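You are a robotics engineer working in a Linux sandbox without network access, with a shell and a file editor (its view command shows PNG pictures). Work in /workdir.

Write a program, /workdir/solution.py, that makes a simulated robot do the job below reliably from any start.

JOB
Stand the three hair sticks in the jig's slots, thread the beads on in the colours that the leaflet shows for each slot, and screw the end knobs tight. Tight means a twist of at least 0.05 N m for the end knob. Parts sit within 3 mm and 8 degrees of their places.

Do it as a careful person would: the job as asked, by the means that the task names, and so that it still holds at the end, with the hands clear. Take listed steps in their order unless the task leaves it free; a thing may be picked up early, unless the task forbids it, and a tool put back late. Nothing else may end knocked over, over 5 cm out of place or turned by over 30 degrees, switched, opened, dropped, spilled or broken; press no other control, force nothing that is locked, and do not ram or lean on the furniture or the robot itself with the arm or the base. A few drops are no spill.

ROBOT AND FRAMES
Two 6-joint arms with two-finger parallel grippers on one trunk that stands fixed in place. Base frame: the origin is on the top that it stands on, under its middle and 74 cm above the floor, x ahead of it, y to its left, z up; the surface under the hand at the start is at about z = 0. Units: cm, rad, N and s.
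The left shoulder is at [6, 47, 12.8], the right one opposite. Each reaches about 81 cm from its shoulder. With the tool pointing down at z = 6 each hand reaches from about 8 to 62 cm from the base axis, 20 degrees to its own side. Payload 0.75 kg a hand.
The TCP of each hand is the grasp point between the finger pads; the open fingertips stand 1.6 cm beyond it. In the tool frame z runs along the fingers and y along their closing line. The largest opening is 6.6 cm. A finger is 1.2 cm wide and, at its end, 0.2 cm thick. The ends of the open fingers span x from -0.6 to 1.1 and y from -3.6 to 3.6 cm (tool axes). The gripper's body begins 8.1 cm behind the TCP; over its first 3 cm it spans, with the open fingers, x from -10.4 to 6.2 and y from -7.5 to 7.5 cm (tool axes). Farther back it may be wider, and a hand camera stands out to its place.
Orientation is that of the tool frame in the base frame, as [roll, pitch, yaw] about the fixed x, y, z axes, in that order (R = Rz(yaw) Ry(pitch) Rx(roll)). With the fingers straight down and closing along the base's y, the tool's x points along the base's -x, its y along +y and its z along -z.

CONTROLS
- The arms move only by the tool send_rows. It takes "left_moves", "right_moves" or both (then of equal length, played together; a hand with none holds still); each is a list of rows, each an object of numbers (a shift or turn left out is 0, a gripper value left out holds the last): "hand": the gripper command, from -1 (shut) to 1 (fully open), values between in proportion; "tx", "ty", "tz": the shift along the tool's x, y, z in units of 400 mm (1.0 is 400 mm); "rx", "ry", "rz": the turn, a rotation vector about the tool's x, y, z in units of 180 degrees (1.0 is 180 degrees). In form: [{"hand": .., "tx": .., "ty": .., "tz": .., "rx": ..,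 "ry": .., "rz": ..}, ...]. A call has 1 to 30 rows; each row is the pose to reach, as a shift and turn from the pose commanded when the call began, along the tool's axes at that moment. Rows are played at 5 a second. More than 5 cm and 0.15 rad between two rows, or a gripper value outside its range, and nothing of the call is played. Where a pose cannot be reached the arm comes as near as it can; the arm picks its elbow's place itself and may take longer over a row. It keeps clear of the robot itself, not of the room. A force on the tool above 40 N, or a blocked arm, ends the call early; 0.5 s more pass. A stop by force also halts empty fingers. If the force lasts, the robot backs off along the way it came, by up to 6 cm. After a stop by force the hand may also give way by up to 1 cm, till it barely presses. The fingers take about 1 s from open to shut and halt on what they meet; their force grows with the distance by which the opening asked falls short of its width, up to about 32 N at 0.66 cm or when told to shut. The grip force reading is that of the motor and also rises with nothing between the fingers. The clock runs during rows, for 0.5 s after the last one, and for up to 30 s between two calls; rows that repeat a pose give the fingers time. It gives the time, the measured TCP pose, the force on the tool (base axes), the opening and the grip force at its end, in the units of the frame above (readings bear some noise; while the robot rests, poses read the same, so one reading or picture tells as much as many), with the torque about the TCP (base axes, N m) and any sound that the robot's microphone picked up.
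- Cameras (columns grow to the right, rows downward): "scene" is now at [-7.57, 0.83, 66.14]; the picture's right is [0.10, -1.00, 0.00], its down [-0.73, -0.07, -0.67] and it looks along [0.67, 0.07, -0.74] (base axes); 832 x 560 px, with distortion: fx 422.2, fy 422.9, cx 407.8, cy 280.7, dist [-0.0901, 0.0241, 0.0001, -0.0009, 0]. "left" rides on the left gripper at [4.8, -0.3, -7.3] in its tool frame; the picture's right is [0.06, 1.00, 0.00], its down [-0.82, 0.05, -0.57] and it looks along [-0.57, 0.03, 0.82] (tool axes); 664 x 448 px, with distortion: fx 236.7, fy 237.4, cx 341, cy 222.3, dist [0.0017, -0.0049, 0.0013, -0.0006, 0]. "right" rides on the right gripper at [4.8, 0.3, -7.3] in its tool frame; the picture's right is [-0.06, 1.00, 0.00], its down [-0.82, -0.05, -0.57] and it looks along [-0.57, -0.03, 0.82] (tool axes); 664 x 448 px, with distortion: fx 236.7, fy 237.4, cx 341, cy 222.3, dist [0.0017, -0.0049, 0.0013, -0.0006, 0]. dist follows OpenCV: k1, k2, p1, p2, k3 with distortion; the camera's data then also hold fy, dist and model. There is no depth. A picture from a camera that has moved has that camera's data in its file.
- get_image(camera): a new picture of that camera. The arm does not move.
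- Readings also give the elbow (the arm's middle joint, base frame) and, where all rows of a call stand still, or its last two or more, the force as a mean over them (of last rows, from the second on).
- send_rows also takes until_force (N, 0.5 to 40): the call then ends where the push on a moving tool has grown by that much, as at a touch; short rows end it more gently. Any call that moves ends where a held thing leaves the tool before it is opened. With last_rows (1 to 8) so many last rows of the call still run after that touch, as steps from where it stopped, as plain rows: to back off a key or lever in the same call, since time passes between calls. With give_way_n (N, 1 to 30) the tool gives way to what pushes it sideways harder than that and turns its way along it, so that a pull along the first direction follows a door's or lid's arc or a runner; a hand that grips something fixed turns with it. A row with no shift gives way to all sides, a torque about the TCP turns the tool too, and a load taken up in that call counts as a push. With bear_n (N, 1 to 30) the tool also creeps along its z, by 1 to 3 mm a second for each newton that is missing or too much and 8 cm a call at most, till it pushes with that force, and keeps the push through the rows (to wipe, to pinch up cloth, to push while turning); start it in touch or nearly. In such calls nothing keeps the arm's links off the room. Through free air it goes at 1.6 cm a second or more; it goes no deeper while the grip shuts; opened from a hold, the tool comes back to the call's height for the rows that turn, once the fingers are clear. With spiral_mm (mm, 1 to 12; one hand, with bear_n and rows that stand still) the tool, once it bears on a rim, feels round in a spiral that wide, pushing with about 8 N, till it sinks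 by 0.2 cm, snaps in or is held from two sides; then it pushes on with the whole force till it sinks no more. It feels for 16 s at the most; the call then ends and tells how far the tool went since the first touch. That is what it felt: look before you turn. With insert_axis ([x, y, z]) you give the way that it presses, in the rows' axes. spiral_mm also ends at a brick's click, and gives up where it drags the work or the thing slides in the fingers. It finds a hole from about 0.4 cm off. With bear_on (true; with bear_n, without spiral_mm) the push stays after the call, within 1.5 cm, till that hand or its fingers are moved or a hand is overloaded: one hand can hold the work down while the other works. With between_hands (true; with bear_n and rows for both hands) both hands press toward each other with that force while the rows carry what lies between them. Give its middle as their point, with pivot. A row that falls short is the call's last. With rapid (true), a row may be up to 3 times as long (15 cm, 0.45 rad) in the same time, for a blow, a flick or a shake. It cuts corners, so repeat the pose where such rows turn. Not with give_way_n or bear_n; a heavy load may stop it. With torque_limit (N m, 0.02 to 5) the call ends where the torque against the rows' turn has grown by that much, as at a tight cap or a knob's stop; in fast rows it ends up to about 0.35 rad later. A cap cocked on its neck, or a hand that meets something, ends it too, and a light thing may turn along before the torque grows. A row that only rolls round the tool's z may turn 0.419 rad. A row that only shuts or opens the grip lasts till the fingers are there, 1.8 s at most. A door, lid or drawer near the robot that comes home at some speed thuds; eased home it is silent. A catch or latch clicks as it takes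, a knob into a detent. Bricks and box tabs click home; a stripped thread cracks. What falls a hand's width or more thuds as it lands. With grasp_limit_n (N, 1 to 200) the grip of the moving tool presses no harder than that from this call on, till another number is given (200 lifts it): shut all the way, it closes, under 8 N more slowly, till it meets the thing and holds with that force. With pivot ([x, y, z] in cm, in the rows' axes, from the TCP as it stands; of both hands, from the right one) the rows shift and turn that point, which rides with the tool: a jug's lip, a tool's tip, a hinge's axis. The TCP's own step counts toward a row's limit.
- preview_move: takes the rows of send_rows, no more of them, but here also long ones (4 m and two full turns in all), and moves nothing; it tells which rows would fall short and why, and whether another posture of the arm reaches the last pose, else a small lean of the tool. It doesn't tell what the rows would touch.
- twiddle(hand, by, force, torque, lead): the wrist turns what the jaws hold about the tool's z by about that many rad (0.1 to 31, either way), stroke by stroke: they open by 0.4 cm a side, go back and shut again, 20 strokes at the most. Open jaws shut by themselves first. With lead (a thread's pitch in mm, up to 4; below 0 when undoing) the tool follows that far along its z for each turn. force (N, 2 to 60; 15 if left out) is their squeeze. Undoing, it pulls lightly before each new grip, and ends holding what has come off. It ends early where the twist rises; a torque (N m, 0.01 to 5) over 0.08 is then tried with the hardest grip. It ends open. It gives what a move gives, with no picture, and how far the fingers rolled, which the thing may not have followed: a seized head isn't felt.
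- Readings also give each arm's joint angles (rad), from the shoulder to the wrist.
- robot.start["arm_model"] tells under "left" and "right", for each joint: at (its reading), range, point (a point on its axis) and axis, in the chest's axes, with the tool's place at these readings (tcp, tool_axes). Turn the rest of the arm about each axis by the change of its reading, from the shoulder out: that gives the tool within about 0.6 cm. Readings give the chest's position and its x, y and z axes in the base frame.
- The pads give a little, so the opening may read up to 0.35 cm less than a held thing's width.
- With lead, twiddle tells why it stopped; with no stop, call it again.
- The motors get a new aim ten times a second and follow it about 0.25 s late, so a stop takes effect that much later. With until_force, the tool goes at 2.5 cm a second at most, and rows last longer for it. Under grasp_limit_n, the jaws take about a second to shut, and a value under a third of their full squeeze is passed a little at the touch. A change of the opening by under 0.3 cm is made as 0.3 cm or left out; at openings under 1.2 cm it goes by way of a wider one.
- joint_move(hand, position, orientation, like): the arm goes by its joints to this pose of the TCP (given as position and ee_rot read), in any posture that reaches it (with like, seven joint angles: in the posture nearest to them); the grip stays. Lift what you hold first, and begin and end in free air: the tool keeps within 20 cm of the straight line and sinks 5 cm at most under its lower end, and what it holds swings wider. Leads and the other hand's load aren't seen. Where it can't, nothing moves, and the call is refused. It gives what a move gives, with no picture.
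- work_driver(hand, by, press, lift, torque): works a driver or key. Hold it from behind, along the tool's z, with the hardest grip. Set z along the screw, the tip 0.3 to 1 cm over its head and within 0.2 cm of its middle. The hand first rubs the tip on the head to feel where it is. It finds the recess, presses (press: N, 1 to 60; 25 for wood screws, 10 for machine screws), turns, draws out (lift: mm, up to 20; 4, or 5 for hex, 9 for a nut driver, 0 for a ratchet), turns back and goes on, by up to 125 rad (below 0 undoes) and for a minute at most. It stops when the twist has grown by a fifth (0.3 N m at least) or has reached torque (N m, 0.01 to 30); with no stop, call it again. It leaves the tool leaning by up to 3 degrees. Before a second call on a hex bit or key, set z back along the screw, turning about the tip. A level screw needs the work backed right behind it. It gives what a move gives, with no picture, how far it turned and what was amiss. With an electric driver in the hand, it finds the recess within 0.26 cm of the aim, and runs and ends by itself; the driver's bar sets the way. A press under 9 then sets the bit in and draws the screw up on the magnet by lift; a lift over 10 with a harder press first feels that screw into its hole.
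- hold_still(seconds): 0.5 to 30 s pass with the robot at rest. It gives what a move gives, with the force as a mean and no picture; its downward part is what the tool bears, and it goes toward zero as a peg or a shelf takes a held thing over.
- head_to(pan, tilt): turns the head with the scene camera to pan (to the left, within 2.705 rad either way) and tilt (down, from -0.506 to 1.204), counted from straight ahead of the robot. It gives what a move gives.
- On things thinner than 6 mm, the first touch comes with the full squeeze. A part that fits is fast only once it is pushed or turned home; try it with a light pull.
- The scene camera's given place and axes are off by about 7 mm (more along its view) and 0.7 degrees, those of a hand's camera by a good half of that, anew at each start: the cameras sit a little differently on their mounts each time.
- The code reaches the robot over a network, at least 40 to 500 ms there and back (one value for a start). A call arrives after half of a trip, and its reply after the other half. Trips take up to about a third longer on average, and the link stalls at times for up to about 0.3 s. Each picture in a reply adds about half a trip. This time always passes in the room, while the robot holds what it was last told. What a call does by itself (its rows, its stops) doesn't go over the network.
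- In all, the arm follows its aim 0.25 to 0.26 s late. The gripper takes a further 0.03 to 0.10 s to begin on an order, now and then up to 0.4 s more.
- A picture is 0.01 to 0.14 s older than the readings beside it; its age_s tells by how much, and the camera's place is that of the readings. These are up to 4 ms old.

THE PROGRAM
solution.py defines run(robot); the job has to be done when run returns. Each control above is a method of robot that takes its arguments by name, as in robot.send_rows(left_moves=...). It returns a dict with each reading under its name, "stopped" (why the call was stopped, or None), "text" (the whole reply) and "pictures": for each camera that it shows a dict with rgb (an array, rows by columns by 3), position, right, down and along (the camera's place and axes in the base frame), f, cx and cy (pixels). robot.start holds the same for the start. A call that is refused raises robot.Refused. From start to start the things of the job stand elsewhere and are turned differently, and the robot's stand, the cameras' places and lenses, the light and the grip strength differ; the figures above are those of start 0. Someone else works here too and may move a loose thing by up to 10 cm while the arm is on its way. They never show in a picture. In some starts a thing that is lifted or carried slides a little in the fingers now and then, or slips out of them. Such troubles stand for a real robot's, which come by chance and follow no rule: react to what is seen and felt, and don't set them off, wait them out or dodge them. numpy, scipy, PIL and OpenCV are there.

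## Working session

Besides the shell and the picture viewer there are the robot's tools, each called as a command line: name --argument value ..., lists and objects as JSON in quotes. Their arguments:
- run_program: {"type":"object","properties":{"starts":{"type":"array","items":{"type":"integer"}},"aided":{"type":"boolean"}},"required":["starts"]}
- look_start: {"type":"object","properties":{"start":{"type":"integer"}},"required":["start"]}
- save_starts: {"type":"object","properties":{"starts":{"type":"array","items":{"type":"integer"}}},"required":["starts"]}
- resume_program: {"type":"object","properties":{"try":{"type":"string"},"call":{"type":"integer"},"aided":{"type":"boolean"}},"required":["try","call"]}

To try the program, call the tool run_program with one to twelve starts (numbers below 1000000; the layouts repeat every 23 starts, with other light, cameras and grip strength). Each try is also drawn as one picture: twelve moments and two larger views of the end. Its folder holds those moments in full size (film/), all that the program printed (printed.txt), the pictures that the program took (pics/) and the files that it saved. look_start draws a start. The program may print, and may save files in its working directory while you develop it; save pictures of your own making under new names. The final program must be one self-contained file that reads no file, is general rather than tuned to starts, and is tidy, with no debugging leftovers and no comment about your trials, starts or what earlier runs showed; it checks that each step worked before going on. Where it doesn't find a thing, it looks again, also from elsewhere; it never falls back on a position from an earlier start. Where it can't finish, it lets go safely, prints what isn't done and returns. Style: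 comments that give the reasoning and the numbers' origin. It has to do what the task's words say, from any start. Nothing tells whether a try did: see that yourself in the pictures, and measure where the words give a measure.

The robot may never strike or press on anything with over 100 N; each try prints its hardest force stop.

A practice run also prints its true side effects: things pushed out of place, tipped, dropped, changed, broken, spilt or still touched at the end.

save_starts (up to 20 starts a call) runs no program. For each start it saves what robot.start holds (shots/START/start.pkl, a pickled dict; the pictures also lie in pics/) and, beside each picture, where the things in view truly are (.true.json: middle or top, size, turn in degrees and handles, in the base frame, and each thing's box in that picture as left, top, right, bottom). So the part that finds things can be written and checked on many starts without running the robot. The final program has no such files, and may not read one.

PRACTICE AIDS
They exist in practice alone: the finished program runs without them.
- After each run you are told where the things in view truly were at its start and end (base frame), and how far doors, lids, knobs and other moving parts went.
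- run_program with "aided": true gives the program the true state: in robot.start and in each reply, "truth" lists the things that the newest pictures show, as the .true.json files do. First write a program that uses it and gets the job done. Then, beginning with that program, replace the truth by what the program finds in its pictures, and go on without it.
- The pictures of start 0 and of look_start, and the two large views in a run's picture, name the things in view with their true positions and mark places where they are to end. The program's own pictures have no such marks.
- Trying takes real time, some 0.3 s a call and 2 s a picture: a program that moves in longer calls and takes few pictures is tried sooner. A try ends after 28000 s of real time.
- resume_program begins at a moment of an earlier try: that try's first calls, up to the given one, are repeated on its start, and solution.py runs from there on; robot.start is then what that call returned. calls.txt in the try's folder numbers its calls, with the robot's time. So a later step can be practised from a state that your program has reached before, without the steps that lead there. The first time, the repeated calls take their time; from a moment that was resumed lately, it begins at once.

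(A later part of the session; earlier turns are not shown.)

```bash
cd /workdir; ls; wc -l src/*; cat src/s9b_pins.py
```

```text
dev
hist
idv
mont.py
pics
runs
shots
solution.py
src
src_old1
start0
v
zoom.py
   112 src/s1_geom.py
   137 src/s2_view.py
   195 src/s3_arm.py
   274 src/s4_models.py
    80 src/s4b_find.py
    85 src/s5_calib.py
   137 src/s6_room.py
   207 src/s7_job.py
    57 src/s7b_leaflet.py
   257 src/s8_sticks.py
   204 src/s8b_fallen.py
   374 src/s9_parts.py
   264 src/s9b_pins.py
   134 src/s9z_run.py
  2517 total


# ---------------------------------------------------------------- beads and knobs on the sticks

BEAD_FLOOR = 10.2       # along a stick, where the lowest bead rests on the collar
STROKE = 2.8            # the last joint turns by 3.05 either way; turning down tightens
KNOB_GRIP = SEAT + BEAD_FLOOR + LAYERS * BEAD + 0.42 + FINGERTIP       # the fingertips stay clear of the beads
PLAY = 0.8              # a pin's lean in its slot (0.4) and the arm's error together


def leant(stick, point):
    """The stick leant about its foot to pass through a point."""
    return pose(swing(stick[:3, 2], point - stick[:3, 3]) @ stick[:3, :3], stick[:3, 3])


def find_topmost(view, part):
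    """Shifts the topmost part on a pin on to its outline and its colour. None if it is not there."""
    shifts = level_shifts(PLAY, 0.03)
    moves = (view.project(part.place + shifts) - view.project(part.place))[:, None]
    # A bead's sides mirror the jig and the pin hides the far part of its top.
    facing = heading(inverse(part.frame) @ view.camera[:, 3])
    face = np.vstack([ring(0.52, 0.6, 12, facing)[np.arange(-4, 5)], ring(0.7, 0.4, 12, facing)[np.arange(-3, 4)]])
    colour = likeness(tones(sample(view.image, view.project(apply(part.frame, face)) + moves)), part.kind).mean(1)
    # Without its colour no outline scores above 0.3; the white plate and the brass pin lend theirs some.
    best, frame = 0.48 if part.kind in ("white", "knob") else 0.33, None
    edges = solid_edges([part.outline], spacing=1.5)
    for yaw in np.radians(range(0, 360 // (part.sides or 24), 15)):
        _, pixels, normals = edges(view, inverse(view.camera) @ part.frame @ flat(0, 0, yaw))
        score = contrast(view, pixels + moves, normals).mean(1) * (0.3 + colour) if len(pixels) > 12 else colour * 0
        if score.max() > best:
            best, frame = score.max(), moved(part.frame, shifts[score.argmax()]) @ flat(0, 0, yaw)
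    note("topmost", part.kind, best, None if frame is None else frame[:3, 3] - part.place)
    if frame is None:
        return None
    return Fit(edges, [(view, view.camera)], frame, [0.05, 0.05, 0.05, 0.02, 0.02, 0.1], (2, 1.5)).frame[:3, 3]


def find_tip(view, stick, reach):
    """Where a standing stick's pin ends, and a score to 0.6: its brass is yellower than what is round it."""
    frame, tip = inverse(view.camera) @ stick, apply(stick, (0, 0, STICK_LENGTH))
    _, pixels, normals = solid_edges([BRASS_WORK[0]], spacing=0.5, held=True)(view, frame)
    onward = normals @ unit(view.project(tip) - view.project(tip - UP))
    end, sides, shifts = onward > 0.5, np.abs(onward) < 0.3, level_shifts(reach, 0.02)
    trials = pixels + (view.project(tip + shifts) - view.project(tip))[:, None]
    yellow = np.float32(np.clip(view.image @ [0.5, 0.5, -1], -40, 80) / 120)
    score = (sample(yellow, trials - 1.3 * normals) - sample(yellow, trials + 1.3 * normals)) @ (
        end / end.sum() + sides / sides.sum()) / 2
    return tip + shifts[score.argmax()], score.max()


class Pins:
    """Threads beads on the standing sticks and screws the knobs on, all with the left hand."""

    def __init__(self, bench, picker, pattern):
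        self.bench, self.arm, self.picker = bench, bench.left, picker
        self.kinds = [beads + ["knob"] for beads in pattern]
        self.turned = [0.0, 0.0, 0.0]       # how far each knob was turned on its thread

    def seated(self, slot):
        return self.bench.jig @ flat(0, SLOTS[slot], 0, SEAT)

    def part_on(self, slot, layer):
        """A part in its place. A knob starts 0.4 above the beads and comes down on them in about 38 rad."""
        gap = 0.4 * max(0, 1 - self.turned[slot] / 38) if layer == LAYERS else 0
        return Part(self.kinds[slot][layer], moved(self.seated(slot), (BEAD_FLOOR + BEAD * (layer + 0.5) + gap) * UP))

    def look_down(self, slot, yaw=0.0):
        bench, arm, stick = self.bench, self.arm, self.seated(slot)
        bench.travel(arm, pointing_down(apply(stick, (0, 0, STICK_LENGTH + 4.5)), heading(stick[:, 0]) + yaw), 3.0)
        return bench.look(arm)

    def is_on(self, slot, layer):
        """Glare can hide a colour from one side, so a no takes two looks."""
        return any(find_topmost(self.look_down(slot, yaw), self.part_on(slot, layer)) is not None for yaw in (0, -0.8))

    def over_pin(self, stick, height):
        """The tool pose that holds the part's foot on the pin's line, height above its tip."""
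        part = self.picker.held
        level = pointing_down((0, 0, 0), heading(self.bench.jig[:, 0]))[:3, :3]
        rotation = swing(level @ part.frame[:3, 2], stick[:3, 2]) @ level
        return pose(rotation, apply(stick, (0, 0, STICK_LENGTH + height)) - rotation @ apply(part.frame, (0, 0, -0.6)))

    def hover(self, stick):
        self.arm.reach(self.over_pin(stick, 0.45), (0.06, 0.06, 0.2), 0.4, tries=10)

    def aim(self, slot, layer):
        """Brings the part just over the pin, which leans a little in its slot. Returns the stick's pose.

        Part and pin are seen in one picture, so the camera's and the arm's errors mostly cancel.
        A blue bead fades into the mat, so the part is first seen against the jig."""
        bench, arm, stick = self.bench, self.arm, self.seated(slot)
        bench.travel(arm, moved(self.over_pin(stick, 4), bench.jig[:3, :3] @ (-8.5, np.copysign(2.9, -SLOTS[slot]), 0)))
        views = [bench.look(arm)]
        bench.travel(arm, self.over_pin(stick, 4.5))
        arm.reach(self.over_pin(stick, 4), 0.2)
        views.append(bench.look(arm))
        if not self.picker.sight_held(arm, views):
            raise Trouble("the part was not made out in the hand")
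        # From the third bead on the tip is seen against the bead below, and a yellow one hides it.
        # That bead sits within 0.15 of the pin's line, though.
        below = find_topmost(views[-1], self.part_on(slot, layer - 1)) if layer > 1 else None
        if below is None:
            tip, score = find_tip(views[-1], stick, PLAY)
            if score < 0.15 or layer > 2:
                raise Trouble(f"the pin in slot {slot + 1} was not made out")
        else:
            tip, score = find_tip(views[-1], leant(stick, below), 0.15)
            if score < 0.2:
                tip = apply(leant(stick, below), (0, 0, STICK_LENGTH))
        note("pin", score, apply(inverse(stick), tip))
        stick = leant(stick, tip)
        arm.go(self.over_pin(stick, 1.5), speed=0.6)
        self.hover(stick)
        return stick

    def thread(self, slot, layer):
        """Slides the held bead down to just over its seat and lets go.

        If the bead is held up on the way, the soft arm lags its command."""
        bench, arm = self.bench, self.arm
        stick = self.aim(slot, layer)
        for height in [-0.55, -0.9] + [-1.4 - BEAD * k for k in range(LAYERS - layer)]:
            arm.go(self.over_pin(stick, height), speed=0.4, free=False)
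            note("  down", height, arm.miss(self.over_pin(stick, height)))
            if arm.miss(self.over_pin(stick, height))[2] < (-0.35 if height > -2 else -0.6):
                raise Trouble("the bead did not slide down the pin")
        clear = self.over_pin(stick, 2.9)
        self.picker.release(arm, 2.8)
        arm.go(clear, speed=1.5)
        bench.room.things["stood", slot] = stick_points(stick[:3, 3], 0.8, 16.7)

    def has_caught(self, slot):
        """Lifts the knob by a bead's height and back. If it is on the thread, the beads stay put in the picture.

        Only a clear no counts, for drawing away a knob that has caught would pull the stick out."""
        bench, arm = self.bench, self.arm
        before, rest = bench.look(arm), arm.tool()
        arm.go(moved(rest, BEAD * UP), speed=0.4, free=False)
        after = bench.look(arm)
        stick = leant(self.seated(slot), apply(rest, self.picker.held.place))
        facing = heading(inverse(stick) @ before.camera[:, 3])
        wall = apply(stick, np.vstack([ring(0.75, z, 16, facing)[[-1, 0, 1]] for z in np.arange(9.5, 14.6, 0.1)]))
        colours = sample(before.image, before.project(wall))
        risen, stayed = (norm(sample(after.image, view.project(wall)) - colours).mean() for view in (before, after))
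        note("follow", risen, stayed)
        if stayed < risen / 2:
            return False
        arm.go(rest, speed=0.4, free=False)
        return True

    def start_knob(self, slot):
        """Presses the knob on the thread and turns it for one stroke.

        The thread takes it from about 0.2 off. Pressed while farther off, it rides on the pin's tip and then
        snaps on with a jolt that shakes the beads, so it has to touch down well centred first."""
        arm = self.arm
        arm.grip(0, grasp_limit_n=200)
        stick = self.aim(slot, LAYERS)
        for attempt in range(5):
            if attempt:
                self.hover(stick)
            arm.go(self.over_pin(stick, -0.05), speed=0.25, free=False)
            note("touch", arm.miss(self.over_pin(stick, -0.05)))
            if norm(arm.miss(self.over_pin(stick, -0.05))[:2]) < 0.12:
                break
        arm.go(self.over_pin(stick, -0.45), speed=0.25, free=False)
        note("pressed", arm.miss(self.over_pin(stick, -0.45)), arm.reply["left_force"])
        start, caught = arm.q[5], True
        try:
            arm.roll(-STROKE, 0.25, torque_limit=0.05)
            self.turned[slot] = start - arm.q[5]
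            arm.relax()
            caught = self.has_caught(slot)
        finally:
            if caught:
                self.picker.release(arm, 3.2)
        if not caught:
            raise Trouble("the knob did not catch the thread")

    def take_knob(self, slot, raised):
        """Shuts the fingers on a knob that is on its pin, with the wrist turned back for a stroke."""
        bench, arm, knob = self.bench, self.arm, self.part_on(slot, LAYERS)
        level = KNOB_GRIP + raised
        if norm(arm.tool()[:3, 3] - knob.place) > 2:
            bench.travel(arm, pointing_down(knob.place + 4.5 * UP), 3.2)
            arm.go(pointing_down(np.r_[knob.place[:2], level]), speed=0.8)
        arm.grip(3.2)
        arm.roll(STROKE, 0.4)
        place = find_topmost(bench.look(arm), knob)
        if place is None:
            raise Trouble("the knob was not made out on its pin")
        tool = pointing_down(np.r_[place[:2], level], heading(arm.tool()[:, 1]) - np.pi / 2)
        arm.reach(tool @ pose(position=(-0.05, 0, 0)), (0.08, 0.15, 0.12), 0.3)
        arm.grip(0, grasp_limit_n=200)
        note("regrip", arm.miss(tool), arm.width, arm.squeeze)
        arm.relax()

    def tighten(self, slot):
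        """Strokes till the twist rises, then slow turns well past the 0.05 N m asked.

        The fingers slip at about 0.13 N m, so they stop at 0.09."""
        arm, raised = self.arm, 0.0
        self.bench.room.things["stood", slot] = stick_points(self.seated(slot)[:3, 3], 0.8, 18.1)
        try:
            for _ in range(16):
                self.take_knob(slot, raised)
                if not arm.holds(1.27):     # wider than a squeezed knob: the fingers are on the top bead
                    raised += 0.15 * (arm.width > 1)
                    continue
                start = arm.q[5]
                free = arm.roll(1 - STROKE, 0.22, torque_limit=0.04) and arm.roll(-STROKE, 0.1, torque_limit=0.04)
                self.turned[slot] += start - arm.q[5]
                note("stroke", free, self.turned[slot], arm.width, arm.reply["left_ft_torque"][2])
                if not free and arm.q[5] > 1 - STROKE and self.snug():
                    return
        finally:
            arm.grip(3.2)
        raise Trouble("the knob did not come tight")

    def snug(self):
        """Tight means that the twist twice ends a slow turn, and at the same angle."""
        arm, ends = self.arm, []
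        for _ in range(2):
            arm.roll(min(arm.command[5] + 0.25, 2.95), 0.1)
            if arm.roll(max(arm.command[5] - 1.2, -2.95), 0.05, torque_limit=0.09):
                note("snug: no stop", arm.q[5], arm.reply["left_ft_torque"][2])
                return False
            ends.append(arm.q[5])
            note("snug", arm.q[5], arm.width, arm.reply["left_ft_torque"][2])
        arm.roll(min(arm.command[5] + 0.22, 2.95), 0.1)       # back to the middle of the blade's play in its slot
        return abs(ends[0] - ends[1]) < 0.3 and arm.holds(1.27)

    def sight_knob(self, slot, yaw):
        """Where the arm sees a knob, and how far that is off its place over the slot."""
        knob, view = self.part_on(slot, LAYERS), self.look_down(slot, yaw)
        place = find_topmost(view, knob)
        if place is None:
            raise Trouble("the knob was not made out on its pin")
        return np.array([place, (apply(self.bench.drift(view), place) - knob.place) * [1, 1, 0]])

    def straighten(self, slot, yaw, allowed):
        """Pushes a knob that is farther off than allowed over its slot. Returns whether it had to.

        Seen at a slant a knob seems about 0.1 farther off than it is; views from opposite sides tell how much."""
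        bench, arm, extra = self.bench, self.arm, np.zeros(3)
        behind, seen = (self.sight_knob(slot, side) for side in (yaw + np.pi, yaw))
        bias = (seen[1] - behind[1]) / 2
        for attempt in range(7):
            place, lean = (self.sight_knob(slot, yaw) if attempt else seen) - bias
            note("lean", slot, lean, bias)
            if norm(lean) < (0.13 + 0.02 * attempt if attempt else allowed):
                return attempt > 0
            if attempt:                     # what is left after a push is the hand's own error
                extra = np.clip(extra + 0.7 * lean, -0.25, 0.25)
            tool = pointing_down(np.r_[place[:2], KNOB_GRIP], heading(bench.jig[:, 0]))
            arm.go(back(tool, 1), speed=1)
            arm.reach(tool, 0.1, 0.4)
            arm.grip(0, grasp_limit_n=8)
            # The fingers centre the knob between them, but along their faces it stays as it was taken.
            upright = moved(tool, -lean - extra) @ pose(position=(arm.miss(tool)[0], 0, 0))
            arm.reach(upright, (0.04, 0.04, 0.2), 0.3)
            note("upright", arm.miss(upright), arm.width)
            arm.grip(3.0)
        return True
```

```bash
cd /workdir; cat src/s9z_run.py; cat src/s3_arm.py
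```

```text
# ---------------------------------------------------------------- the job

class Job:
    def __init__(self, robot):
        self.robot, self.bench = robot, Bench(robot)
        self.sticks, self.stock = Sticks(self.bench), Stock(self.bench)
        self.rescue, self.picker, self.pins = Rescue(self.sticks), Picker(self.bench, self.stock), None
        # The leaflet's order: all sticks, then the beads layer by layer, then the knobs.
        self.to_do = ([("find the kit and read the leaflet", self.survey, ())]
                      + [(f"stand a stick in slot {slot + 1}", self.stand, (slot,)) for slot in (2, 1, 0)]
                      + [(f"thread bead {layer + 1} in slot {slot + 1}", self.thread, (slot, layer))
                         for layer in range(LAYERS) for slot in range(3)]
                      + [(f"screw the knob tight in slot {slot + 1}", self.screw, (slot,)) for slot in range(3)]
                      + [("set the sticks upright in their slots", self.straighten, ())])

    def survey(self, attempt):
        bench = self.bench
        scene = bench.prepare(attempt)
        if not self.sticks.find(scene):
            raise Trouble("the rack was not found")
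        self.stock.update([scene] + bench.calibrate(bench.left))
        note("stock", [(part.kind, part.score, part.place[:2].round()) for part in self.stock.parts])
        self.pins = Pins(bench, self.picker, read_leaflet(bench))

    def stand(self, attempt, slot):
        """A stick that has left the fingers is in its slot, or back in its hole, or has fallen.

        One that has failed twice in the same grasp goes back to the rack, to be taken afresh."""
        sticks = self.sticks
        if sticks.held is None and attempt and sticks.is_standing(slot):
            return
        ready = sticks.pick(slot) if sticks.held is None else sticks.held[2, 2] < -0.9 and attempt % 2
        if not ready:
            self.rescue.to_rack()
            if not sticks.pick(slot):
                raise Trouble("the stick did not stay in the rack")
        elif attempt:
            sticks.measure()                # it may have slid in the fingers
        sticks.stand(slot)
        if not sticks.is_standing(slot):
            raise Trouble("the stick does not stand in its slot")

    def supply(self, attempt, kind):
        """A part that has failed twice is set down and taken afresh."""
        for arm in self.bench.arms:
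            if self.picker.held and arm.holds() and (attempt % 2 == 0 or arm is self.bench.right
                                                     or self.picker.held.frame[2, 2] > -0.93):
                self.picker.put_down(arm)
        if attempt:
            self.stock.upset.add(kind)
        if not self.picker.held:
            self.picker.fetch(kind)

    def thread(self, attempt, slot, layer):
        if attempt and not self.picker.held and self.pins.is_on(slot, layer):
            return
        self.supply(attempt, self.pins.kinds[slot][layer])
        self.pins.thread(slot, layer)
        if not self.pins.is_on(slot, layer):
            raise Trouble("the bead is not on the stick")

    def screw(self, attempt, slot):
        if not (attempt and not self.picker.held and self.pins.is_on(slot, LAYERS)):
            self.supply(attempt, "knob")
            self.pins.start_knob(slot)
        self.pins.tighten(slot)
        self.draw_back()

    def straighten(self, attempt):
        """Leaning in its slot a stick would put its knob up to 0.5 off its place; 0.3 is allowed.

        One that stands balanced may tip again later, so rounds go on till one finds nothing to do."""
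        yaw = 0.2 * attempt                 # glare on a knob changes with the side it is seen from
        for allowed in (0.13, 0.21, 0.23, 0.25, 0.27):
            if not any([self.pins.straighten(slot, yaw, allowed) for slot in range(3)]):
                return
        raise Trouble("a stick keeps leaning")

    def draw_back(self):
        """Straight up is clear everywhere, also with a bead on its pin or a stick in its slot."""
        bench = self.bench
        if not any(arm.holds() for arm in bench.arms):
            self.picker.held = self.sticks.held = None
            bench.load = ()
        for arm in bench.arms:
            height = arm.tool()[2, 3]
            if height < 21.5:
                arm.follow(bench.room.lift(arm, arm.q, 22 if height > 9 else height + 5), speed=1.5, free=False)

    def work(self):
        """A step that fails is tried again from a safe height, and takes up from how things then are."""
        while self.to_do:
            what, step, arguments = self.to_do[0]
            note("==", what, self.bench.left.reply["time_s"], checkpoint(self))
            for attempt in range(9):
                try:
                    if attempt:
                        self.draw_back()
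                    step(attempt, *arguments)
                    break
                except Lost:
                    raise
                except (*MISHAPS, self.robot.Refused) as trouble:
                    print(f"While trying to {what}: {trouble}.")
                    note("TROUBLE", trouble, "" if isinstance(trouble, Trouble) else traceback.format_exc())
            else:
                raise Trouble(f"could not {what}")
            self.to_do.pop(0)

    def let_go(self):
        """Whatever is still in a hand goes back to the rack or the table."""
        self.draw_back()
        if self.sticks.held is not None:
            self.rescue.to_rack()
        for arm in self.bench.arms:
            if self.picker.held and arm.holds():
                self.picker.put_down(arm)

    def clear_hands(self):
        self.draw_back()
        for arm in self.bench.arms:
            self.bench.park(arm)


def run(robot):
    job = Job(robot)
    for stage in (job.work, job.let_go, job.clear_hands):
        try:
            stage()
        except (*MISHAPS, robot.Refused) as trouble:
            print(f"Gave up: {trouble}.")
    print("Not done: " + "; ".join(what for what, _, _ in job.to_do) if job.to_do else "The job is done.")


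# ---------------------------------------------------------------- the arms

JOINTS = [0, 1, 3, 4, 5, 6]     # of the seven readings the third is a joint with no range
FULL_OPENING = 6.6
WRIST_TO_TCP = 20.1             # from the arm model
LEAST_ELBOW = 0.6               # the elbow is straight at 0.2; nearer to that, poses get touchy
LEAST_WRIST = 0.4               # likewise the wrist, which is straight at 0


class Arm:
    """One arm, driven in joint space so that friction and zero errors can be allowed for."""

    def __init__(self, robot, side):
        self.robot, self.side = robot, side
        model, chest = robot.start["arm_model"][side], np.array(robot.start["chest position"])
        self.model_angles = np.array(model["at"])[JOINTS]
        self.limits = np.array(model["range"])[JOINTS]
        self.points = np.array(model["point"])[JOINTS] + chest
        self.axes = unit(np.array(model["axis"])[JOINTS])
        self.model_tool = pose(Rotation.from_matrix(np.transpose(model["tool_axes"])).as_matrix(),
                               np.array(model["tcp"]) + chest)
        self.shoulder = self.points[1]
        self.zero = np.zeros(6)             # true joint angle minus its reading
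        self.shift = np.zeros(3)            # the arm's place relative to where the head saw the jig
        self.mount = np.eye(4)              # the hand camera in the tool frame
        # Each joint rests short of its command by  offset + friction * (sign of its last motion).
        # Both are tracked by a Kalman filter; the first guesses are typical readings, in mrad.
        self.lag = np.array([[0, 0, 0, 0, 0, 0], [3, 11, 8.5, 10, 3.5, 3]]).T / 1000
        self.lag_cov = np.array([np.diag(v) ** 2 for v in zip([3, 10, 10, 4, 5, 3], [1.5, 4, 3, 4, 2, 1.5])]) / 1e6
        self.read(robot.start)
        self.command, self.in_step = self.q.copy(), False

    # -- kinematics

    def chain(self, q):
        """Joint axes, points on them, and the tool's pose at the true angles q."""
        rotation, shift, axes, points = np.eye(3), np.zeros(3), np.empty((6, 3)), np.empty((6, 3))
        for i in range(6):
            axes[i], points[i] = rotation @ self.axes[i], rotation @ self.points[i] + shift
            step = turn(axes[i] * (q[i] - self.model_angles[i]))
            rotation, shift = step @ rotation, step @ (shift - points[i]) + points[i]
        return axes, points, pose(rotation, shift) @ self.model_tool

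    def invert(self, goal, q):
        """Damped Newton steps from q; a turn of 1 rad counts as 20 cm."""
        for _ in range(30):
            axes, points, tool = self.chain(q)
            error = np.r_[goal[:3, 3] - tool[:3, 3], 20 * turn_vector(goal[:3, :3] @ tool[:3, :3].T)]
            if norm(error) < 1e-3:
                return q, True
            jacobian = np.vstack([np.cross(axes, tool[:3, 3] - points).T, 20 * axes.T])
            step = np.linalg.solve(jacobian.T @ jacobian + 0.01 * np.eye(6), jacobian.T @ error)
            q = q + step * min(1, 0.4 / np.abs(step).max())
        return q, False

    def tool(self, q=None):
        return moved(self.chain((self.q if q is None else q) + self.zero)[2], self.shift)

    def solve(self, goal, near=None):
        """The readings at which the tool is truly at goal (elbow up), or None if out of reach."""
        goal = moved(goal, -self.shift)
        wrist = goal[:3, 3] - WRIST_TO_TCP * goal[:3, 2] - self.shoulder
        if not 12 < norm(wrist) < 60:
            return None
        if near is None:
            bend = 2 * np.arccos(norm(wrist) / 60.6)            # both links are 30.3 long
            lift = np.pi / 2 - np.arcsin(wrist[2] / norm(wrist)) - bend / 2
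            sense = np.sign(self.axes[0, 2])                    # the arms are mirror images of each other
            near = np.array([sense * heading(wrist), lift - 0.2, bend + 0.2, 0, 0, 0])
            in_wrist = Rotation.from_matrix(self.chain(near)[2][:3, :3].T @ goal[:3, :3])
            near[3:] = in_wrist.as_euler("ZYZ") * [sense, 1, sense]
        q, found = self.invert(goal, near + self.zero)
        q = q - self.zero
        inside = np.all(q > self.limits[:, 0] + 0.08) and np.all(q < self.limits[:, 1] - 0.08)
        return q if found and inside and q[2] > LEAST_ELBOW and q[4] > LEAST_WRIST else None

    # -- talking to the robot

    def read(self, reply):
        """The pose is read more finely than the angles, so the angles are refined from it."""
        self.reply = reply
        tool = pose(Rotation.from_euler("xyz", reply[self.side + "_ee_rot"]).as_matrix(),
                    reply[self.side + "_position"])
        self.q = self.invert(tool, np.array(reply[self.side + "_joint angles"])[JOINTS])[0]
        self.width = reply[self.side + "_gripper_width"]
        self.squeeze = reply[self.side + "_grasp_force"]

    def get_in_step(self):
        """Rows count from the commanded pose, which is not reported; an absolute move fixes it."""
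        self.command = self.q + self.lag[:, 0]
        tool = self.chain(self.command)[2]
        self.read(self.robot.joint_move(
            hand=self.side, position=tool[:3, 3].tolist(), like=np.insert(self.command, 2, 0).tolist(),
            orientation=Rotation.from_matrix(tool[:3, :3]).as_euler("xyz").tolist()))
        self.in_step = True

    def send(self, commands, opening=None, **options):
        """Plays joint commands as rows, 30 to a call. Returns False if a torque_limit ended them."""
        for first in range(0, len(commands), 30):
            origin, rows = inverse(self.chain(self.command)[2]), []
            for q in commands[first:first + 30]:
                row = six_of(origin @ self.chain(q)[2]) / [40, 40, 40, np.pi, np.pi, np.pi]
                rows.append(dict(zip(("tx", "ty", "tz", "rx", "ry", "rz"), row.tolist())))
                if opening is not None:
                    rows[-1]["hand"] = float(2 * opening / FULL_OPENING - 1)
            self.read(self.robot.send_rows(**{self.side + "_moves": rows}, **options))
            self.command = q
            stopped = self.reply["stopped"]
            if stopped:                         # after a stop the measured pose is the commanded one
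                self.command, self.in_step = self.q.copy(), False
                if "torque_limit" in options and "torque" in stopped:
                    return False
                raise Trouble(stopped.split(";")[0])
        return True

    def follow(self, path, speed=3.0, free=True, **options):
        """Runs through joint readings at up to speed cm a row, easing in and out.

        In free air the lag that is left at the end trains the friction model."""
        path = np.vstack([self.q, path])
        tools = [self.tool(q) for q in path]
        steps = [six_of(inverse(a) @ b) for a, b in zip(tools, tools[1:])]
        rows = np.r_[0, np.cumsum([max(norm(s[:3]) / speed, norm(s[3:]) / min(0.11, speed / 12), 1e-6)
                                   for s in steps])]
        pace = np.ones(int(np.ceil(rows[-1])) + 1)
        pace[0], pace[-1] = 0.6, 0.4
        commands, last, run = [], self.q, np.zeros(6)
        for at in np.cumsum(pace) * rows[-1] / pace.sum():
            q = np.array([np.interp(at, rows, path[:, j]) for j in range(6)])
            run = np.where((q - last) * run > 0, run + q - last, q - last)
            commands.append(q + self.lag[:, 0] + self.lag[:, 1] * np.clip(run / 0.001, -1, 1))
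            last = q
        self.send(commands + commands[-1:], **options)
        if free and np.abs(self.command - self.q - self.lag[:, 0]).max() > 0.07:        # friction makes up to 0.03
            self.command, self.in_step = self.q.copy(), False
            raise Trouble(f"the {self.side} arm fell short")
        travel = norm((self.q - path[0])[:5])
        # The offsets come from gravity, so they drift as the posture changes, most in the big joints.
        self.lag_cov[:, 0, 0] += (np.array([5, 40, 40, 5, 20, 3]) / 1000 * travel) ** 2 + 3e-4 ** 2
        for j in range(6):
            if free and min(abs(run[j]), np.abs(self.q[j] - path[:, j]).max()) > 0.002:
                seen = np.array([1, np.sign(run[j])])
                gain = self.lag_cov[j] @ seen / (seen @ self.lag_cov[j] @ seen + 0.002 ** 2)
                self.lag[j] += gain * (self.command[j] - self.q[j] - seen @ self.lag[j])
                self.lag_cov[j] -= np.outer(gain, seen @ self.lag_cov[j])

    def straight(self, goal, q=None):
        """Joint readings along the straight line to goal, or None if it leaves the reach."""
        q = self.q if q is None else q
        start, path = self.tool(q), []
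        six = six_of(inverse(start) @ goal)
        count = int(max(norm(six[:3]) / 1.5, norm(six[3:]) / 0.15)) + 1
        for k in range(1, count + 1):
            q = self.solve(start @ nudge(six * k / count), q)
            if q is None:
                return None
            path.append(q)
        return path

    def go(self, goal, **options):
        path = self.straight(goal)
        if path is None:
            raise Trouble(f"the {self.side} hand cannot reach {goal[:3, 3].round(1)}")
        self.follow(path, **options)

    def miss(self, goal):
        """Where the tool is relative to goal, along goal's axes."""
        return (inverse(goal) @ self.tool())[:3, 3]

    def reach(self, goal, tolerance, speed=0.6, tries=4):
        """A move in free air that is repeated while friction leaves it short.

        Each try lands anew within about 0.1, so from the fourth on a near miss is better kept."""
        for attempt in range(tries):
            self.go(goal, speed=speed)
            if np.all(np.abs(self.miss(goal)) < np.multiply(tolerance, 1 if attempt < 3 else 1.5)):
                break

    def grip(self, opening, **options):
        self.send([self.command] * 2, opening, **options)

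    def holds(self, width=None):
        """The pads give, so the opening reads up to 0.35 less than the width between them."""
        return self.squeeze > 3 and (self.width > 0.2 if width is None else -0.35 < self.width - width < 0.12)

    def relax(self):
        """Takes the allowance for friction out of the command, so the tool presses on nothing."""
        self.send([self.q + self.lag[:, 0]] * 2)

    def roll(self, angle, step, **options):
        """Turns only the last joint, to a reading. Returns False if a torque_limit ended it."""
        angles = np.linspace(self.command[5], angle, int(abs(angle - self.command[5]) / step) + 2)
        return self.send([np.r_[self.command[:5], a] for a in np.r_[angles[1:], angle]], **options)
```

```bash
cd /workdir; grep -nE "==|stroke|snug|regrip|TROUBLE" runs/063_start156/notes.txt | sed -n '/screw the knob/,$p' | cut -c1-170 | head -150
```

```text
218:553| == screw the knob tight in slot 1 790.60 553
238:599| regrip [-0.05 -0.04 -0.06] 1.30 22.10
239:602| stroke True 9.14 1.30 -0.01
241:607| regrip [-0.01  0.   -0.  ] 1.28 21.90
242:610| stroke True 14.74 1.28 0.01
244:615| regrip [-0.09  0.03  0.02] 1.28 21.70
245:618| stroke True 20.34 1.28 0.03
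247:623| regrip [-0.06 -0.02 -0.12] 1.28 22.10
248:626| stroke True 25.92 1.28 0.03
250:631| regrip [-0.06  0.04  0.17] 1.28 22.20
251:634| stroke True 31.52 1.28 0.02
253:640| regrip [-0.01  0.03  0.01] 1.30 22.30
254:643| stroke True 37.11 1.30 0.00
256:648| regrip [-0.07 -0.02  0.01] 1.30 22.00
258:650| stroke False 38.02 1.30 0.04
260:652| snug 1.20 1.30 0.06
262:654| snug 1.16 1.30 0.08
263:657| == screw the knob tight in slot 2 996.40 657
276:690| regrip [ 0.06  0.02 -0.07] 1.30 22.10
277:693| stroke True 9.25 1.30 -0.01
279:698| regrip [-0.13  0.07  0.09] 1.30 21.90
280:701| stroke True 14.84 1.30 0.00
282:706| regrip [ 0.06 -0.03 -0.02] 1.30 21.80
283:709| stroke True 20.43 1.30 -0.01
285:714| regrip [-0.06 -0.02 -0.02] 1.30 22.00
286:717| stroke True 26.03 1.30 0.03
288:722| regrip [-0.06  0.05  0.  ] 1.30 22.20
289:725| stroke True 31.62 1.30 -0.01
291:730| regrip [-0.09  0.    0.08] 1.30 21.80
292:733| stroke True 37.20 1.30 0.01
294:739| regrip [-0.   -0.02 -0.04] 1.30 22.00
296:741| stroke False 38.39 1.30 0.00
297:743| snug: no stop 0.68 0.06
299:751| regrip [-0.01  0.07 -0.16] 1.28 22.90
301:753| stroke False 38.64 1.30 0.01
302:755| snug: no stop 1.61 0.06
304:760| regrip [ 0.02 -0.03  0.04] 1.28 22.60
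306:762| stroke False 38.85 1.30 0.01
307:764| snug: no stop 1.67 0.05
309:772| regrip [-0.04  0.   -0.16] 1.28 21.90
311:774| stroke False 39.06 1.30 0.03
312:776| snug: no stop 1.66 0.08
314:781| regrip [ 0.   -0.05 -0.04] 1.30 21.30
316:783| stroke False 39.25 1.28 -0.04
317:785| snug: no stop 1.67 0.09
319:791| regrip [-0.04  0.16  0.06] 1.30 22.10
321:793| stroke False 39.45 1.28 0.03
323:795| snug 2.19 1.30 0.10
325:797| snug 1.38 1.30 0.08
327:803| regrip [-0.01 -0.05 -0.07] 1.30 22.00
329:805| stroke False 39.73 1.28 0.00
330:807| snug: no stop 1.58 0.07
332:812| regrip [-0.05 -0.05 -0.02] 1.30 22.00
334:814| stroke False 39.99 1.28 0.01
335:816| snug: no stop 1.64 0.07
337:822| regrip [ 0.01  0.07 -0.08] 1.30 22.20
339:824| stroke False 40.23 1.28 -0.03
340:826| snug: no stop 1.64 0.07
342:831| regrip [-0.03  0.01  0.13] 1.30 21.90
344:833| stroke False 40.44 1.28 0.01
346:835| snug 2.05 1.30 0.08
348:837| snug 1.22 1.30 0.06
349:839| TROUBLE the knob did not come tight 
352:850| regrip [-0.1  -0.04  0.09] 1.30 22.40
354:852| stroke False 40.77 1.28 -0.02
356:854| snug 1.98 1.30 0.06
358:856| snug 1.14 1.30 0.08
360:865| regrip [-0.01 -0.02 -0.1 ] 1.30 22.00
362:867| stroke False 41.10 1.28 -0.03
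364:869| snug 2.05 1.30 0.04
366:871| snug 1.23 1.30 0.11
368:877| regrip [-0.03  0.03 -0.03] 1.30 21.90
370:879| stroke False 41.38 1.30 0.01
372:881| snug 1.96 1.30 0.11
374:883| snug 1.12 1.30 0.12
376:889| regrip [-0.1   0.08 -0.02] 1.30 21.70
378:891| stroke False 41.75 1.30 -0.04
380:893| snug 1.96 1.30 0.05
382:895| snug 1.89 1.30 0.05
383:898| == screw the knob tight in slot 3 1483.70 898
396:932| regrip [-0.12  0.16 -0.09] 1.28 21.70
397:935| stroke True 9.34 1.28 0.02
399:941| regrip [-0.13 -0.06  0.06] 1.28 22.20
400:944| stroke True 14.93 1.28 0.05
402:950| regrip [-0.01 -0.   -0.02] 1.28 21.90
403:953| stroke True 20.51 1.28 0.03
405:958| regrip [-0.1  -0.18 -0.05] 1.28 22.10
406:961| stroke True 26.10 1.28 0.05
408:966| regrip [-0.04  0.01  0.03] 1.28 21.50
409:969| stroke True 31.68 1.28 0.05
411:974| regrip [-0.17  0.05  0.  ] 1.30 21.90
412:977| stroke True 37.27 1.30 0.02
414:983| regrip [-0.11 -0.06  0.05] 1.30 21.90
416:985| stroke False 38.24 1.30 0.01
418:987| snug 1.18 1.30 0.02
420:989| snug 1.13 1.30 0.04
421:992| == set the sticks upright in their slots 1682.60 992
```

```bash
cd /workdir; cat dev/r9.py dev/harness.py dev/y1.py dev/sub.py; ls runs | tail -30
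```

```text
exec(open('/workdir/dev/harness.py').read())
def main(tape):
    job=restore(tape,'052_start136',95); b=job.bench; s=job.sticks
    for arm in b.arms: arm.read(tape.start); arm.command=arm.q.copy(); arm.in_step=False
    b.left.get_in_step(); b.parked.discard(b.left)
    s.home=s.mouths[1]; b.room.things.pop(('racked',1)); s.hold(pose(FINGERS_DOWN,(0.2,0,0.55+COLLAR))@flat(0,0,np.radians(156)))
    for attempt in range(1,9):
        try:
            job.draw_back(); job.stand(attempt,1); print('stood at attempt',attempt); break
        except Lost as t: print('lost',t); break
        except (*MISHAPS,tape.Refused) as t: print('trouble',t); note('TROUBLE',t,traceback.format_exc()[-300:])
    job.let_go(); job.clear_hands()
def run(robot): harness(robot,main)
exec(open('/workdir/dev/lib.py').read())
import os,time,traceback,copy
LOG=[]; T0=time.time(); QUIET=False
def fmt(w):
    if isinstance(w,(float,np.floating)): return '%.2f'%w
    if isinstance(w,(list,tuple)): return '['+' '.join(fmt(x) for x in w)+']'
    return str(w)
def note(*words):
    line='%d| '%len(LOG)+' '.join(fmt(w) for w in words)
    if QUIET is not None:
        with open(NOTES,'a') as f: f.write(line+'\n')
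    else: print(line)
NOTES='notes.txt'
def strip(r):
    r=dict(r)
    if 'pictures' in r: r['pictures']={k:{a:b for a,b in p.items() if a!='rgb'} for k,p in r['pictures'].items()}
    return r
def load_log(run):
    start,log=pickle.load(open(f'/workdir/runs/{run}/log.pkl','rb')); return start,log
class Done(BaseException): pass
class Tape:
    """Replays the first calls of an earlier run, then goes live; logs everything."""
    def __init__(s,robot,run=None,upto=10**9):
        s.robot=robot; s.old=[]; s.truth=[]
        if run: s.start,s.old=load_log(run); s.old=s.old[:upto]
        else: s.start=robot.start
        s.Refused=getattr(robot,'Refused',KeyError)
    def __getattr__(s,name):
        def call(**kw):
            if len(LOG)<len(s.old):
                n,k,r,jpg=s.old[len(LOG)]
                if n!=name: print('REPLAY MISMATCH',len(LOG),n,name); raise Done()
                LOG.append((n,k,r,jpg)); r=copy.deepcopy(r)
                for c,f in jpg.items(): r['pictures'][c]['rgb']=cv2.imdecode(f,1)
            else:
                if s.robot is None: raise Done()
                r=getattr(s.robot,name)(**kw)
                LOG.append((name,kw,strip(r),{c:cv2.imencode('.png',np.asarray(p['rgb']),[cv2.IMWRITE_PNG_COMPRESSION,1])[1] for c,p in r.get('pictures',{}).items()}))
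                if r.get('stopped'): note('STOPPED',name,r['stopped'])
            if r.get('truth'): s.truth=r['truth']
            return r
        return call
def near_truth(tape,p,word=''):
    c=[t for t in tape.truth if word in t['name']]
    if not c: return None
    t=min(c,key=lambda t:norm(np.subtract(t['centre'],p))); return t['name'],t['centre'],t['yaw'],t['tilt'],t['foot_top_z']
def harness(robot,main,run=None,upto=10**9):
    tape=Tape(robot,run,upto)
    try: main(tape)
    except Done: pass
    except Exception: print(traceback.format_exc()[-900:])
    finally:
        if robot is not None: pickle.dump((tape.start,LOG),open('log.pkl','wb')); print('calls',len(LOG),'cpu',round(time.process_time()))
import io
class _P(pickle.Pickler):
    def persistent_id(s,o):
        if isinstance(o,Tape): return 'TAPE'
        if isinstance(o,type) and globals().get(o.__name__) is o: return o.__name__
class _U(pickle.Unpickler):
    def persistent_load(s,n): return s.tape if n=='TAPE' else globals()[n]
BASE=[0]
def checkpoint(obj,folder='.'):
    n=BASE[0]+len(LOG)
    with open(f'{folder}/cp{n}.pkl','wb') as f: _P(f).dump(obj)
    return n
def restore(tape,run,n):
    u=_U(open(f'/workdir/runs/{run}/cp{n}.pkl','rb')); u.tape=tape; BASE[0]=n
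    return u.load()
def views_of(run):
    """(index, camera, picture dict with rgb) of a logged run"""
    for i,(n,k,r,jpg) in enumerate(load_log(run)[1]):
        for c,f in jpg.items(): yield i,c,dict(r['pictures'][c],rgb=cv2.imdecode(f,1))
exec(open('/workdir/dev/harness.py').read())
_run=run
def run(robot):
    open('code.py','w').write(''.join(open(f).read() for f in sorted(glob.glob('/workdir/src/s*.py'))))
    harness(robot,_run)
def sub(path,*pairs):
    path='/workdir/src/'+path; s=open(path).read()
    for a,b in pairs:
        assert s.count(a)==1,(path,a,s.count(a))
        s=s.replace(a,b)
    open(path,'w').write(s)
def between(path,start,end,new):
    path='/workdir/src/'+path; s=open(path).read()
    assert s.count(start)==1,(start,s.count(start))
    i=s.index(start); j=s.index(end,i+len(start)) if end else len(s)
    open(path,'w').write(s[:i]+new+s[j:])
050_start137
050_start138
050_start139
050_start140
050_start141
050_start147
050_start148
052_start136
053_start136
054_start136
055_start136
056_start136
057_start149
057_start150
057_start151
057_start152
057_start153
057_start154
057_start155
057_start156
057_start157
057_start158
057_start159
057_start160
058_start154
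059_start154
060_start154
061_start154
063_start154
063_start156
```

```bash
cd /workdir; for d in runs/*/; do if [ -f $d/notes.txt ]; then s=$(grep regrip $d/notes.txt | awk '{print $NF}' | sort -n | awk '{a[NR]=$1} END{if(NR)print a[int((NR+1)/2)]}'); if [ -n "$s" ]; then echo "$d squeeze $s snug $(grep -c 'snug [0-9-]' $d/notes.txt) nostop $(grep -c 'no stop' $d/notes.txt)"; fi; fi; done; ls runs/057_start149; head -c 1500 runs/057_start149/calls.txt
```

```text
runs/022_start1/ squeeze 33.20 snug 2 nostop 0
runs/022_start4/ squeeze 32.80 snug 6 nostop 1
runs/023_start2/ squeeze 31.90 snug 6 nostop 0
runs/023_start3/ squeeze 33.00 snug 6 nostop 0
runs/023_start8/ squeeze 32.00 snug 6 nostop 0
runs/023_start9/ squeeze 33.00 snug 6 nostop 0
runs/027_start10/ squeeze 33.20 snug 6 nostop 0
runs/027_start11/ squeeze 33.00 snug 6 nostop 0
runs/027_start5/ squeeze 32.90 snug 6 nostop 0
runs/027_start6/ squeeze 20.00 snug 6 nostop 0
runs/027_start7/ squeeze 27.10 snug 6 nostop 0
runs/032_start24/ squeeze 33.10 snug 6 nostop 0
runs/032_start27/ squeeze 25.00 snug 6 nostop 0
runs/032_start30/ squeeze 26.10 snug 6 nostop 0
runs/033_start23/ squeeze 28.10 snug 6 nostop 0
runs/034_start25/ squeeze 22.90 snug 6 nostop 0
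runs/034_start26/ squeeze 33.00 snug 6 nostop 0
runs/034_start28/ squeeze 33.00 snug 6 nostop 0
runs/034_start29/ squeeze 33.10 snug 6 nostop 0
runs/034_start31/ squeeze 23.10 snug 6 nostop 5
runs/034_start32/ squeeze 33.00 snug 6 nostop 0
runs/041_start19/ squeeze 32.90 snug 6 nostop 0
runs/041_start42/ squeeze 28.90 snug 6 nostop 0
runs/041_start47/ squeeze 33.00 snug 6 nostop 0
runs/047_start119/ squeeze 33.00 snug 6 nostop 0
runs/047_start124/ squeeze 24.00 snug 6 nostop 0
runs/052_start136/ squeeze 33.10 snug 6 nostop 0
runs/063_start154/ squeeze 21.00 snug 6 nostop 0
runs/063_start156/ squeeze 22.00 snug 16 nostop 8
calls.txt
film
film.png
pics
printed.txt
solution.py
1 0.1 s get_image
2 1.1 s joint_move
3 2.2 s send_rows
4 4.5 s send_rows
5 4.6 s get_image
6 5.5 s joint_move
7 7.1 s send_rows
8 9.5 s send_rows
9 10.8 s head_to
10 10.9 s get_image
11 16.1 s send_rows
12 16.2 s get_image
13 19.5 s send_rows
14 19.6 s get_image
15 22.6 s send_rows
16 22.7 s get_image
17 24.9 s send_rows
18 25.0 s get_image
19 27.4 s send_rows
20 27.5 s get_image
21 30.4 s send_rows
22 30.5 s get_image
23 33.3 s send_rows
24 33.4 s get_image
25 40.7 s send_rows
26 40.8 s get_image
27 42.3 s send_rows
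28 42.4 s get_image
29 46.7 s send_rows
30 46.8 s get_image
31 48.3 s send_rows
32 50.1 s send_rows
33 50.2 s get_image
34 52.0 s send_rows
35 53.4 s send_rows
36 54.8 s send_rows
37 56.8 s send_rows
38 58.0 s head_to
39 58.1 s get_image
40 63.7 s send_rows
41 65.5 s send_rows
42 65.6 s get_image
43 66.7 s send_rows
44 66.8 s get_image
45 67.9 s send_rows
46 68.0 s get_image
47 69.1 s send_rows
48 69.2 s get_image
49 70.4 s send_rows
50 70.5 s get_image
51 71.6 s send_rows
52 71.7 s get_image
53 72.8 s send_rows
54 72.9 s get_image
55 74.0 s send_rows
56 74.1 s get_image
57 75.3 s send_rows
58 75.4 s get_image
59 76.6 s send_rows
60 76.7 s get_image
61 77.9 s send_rows
62 78.0 s get_image
63 79.1 s send_rows
64 79.3 s get_image
65 83.0 s send_rows
66 83.1 s get_image
67 84.4 s send_rows
68 84.5 s get_image
69 85.8 s send_rows
70 85.9 s get_image
71 87.2 s send_rows
72 87.3 s get_image
73 88.6 s send_rows
74 88.7 s get_image
75 90.0 s send_rows
76 90.1 s get_image
```

```bash
cd /workdir; for d in 058 059 060 061; do echo $d; grep -E "==|stroke|snug|TROUBLE" runs/${d}_start154/notes.txt | cut -c1-120 | tail -14; done; cat runs/057_start154/printed.txt | tail; grep -h "stroke False" runs/*/notes.txt | awk '{print int($4)}' | sort -n | uniq -c
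```

```text
058
059
060
061
While trying to screw the knob tight in slot 2: stopped in row 13 (left hand): the held thing left the tool.
The job is done.
     26 37
     67 38
      7 39
      3 40
      3 41grep: runs/058_start154/notes.txt: No such file or directory
grep: runs/059_start154/notes.txt: No such file or directory
grep: runs/060_start154/notes.txt: No such file or directory
grep: runs/061_start154/notes.txt: No such file or directory
```

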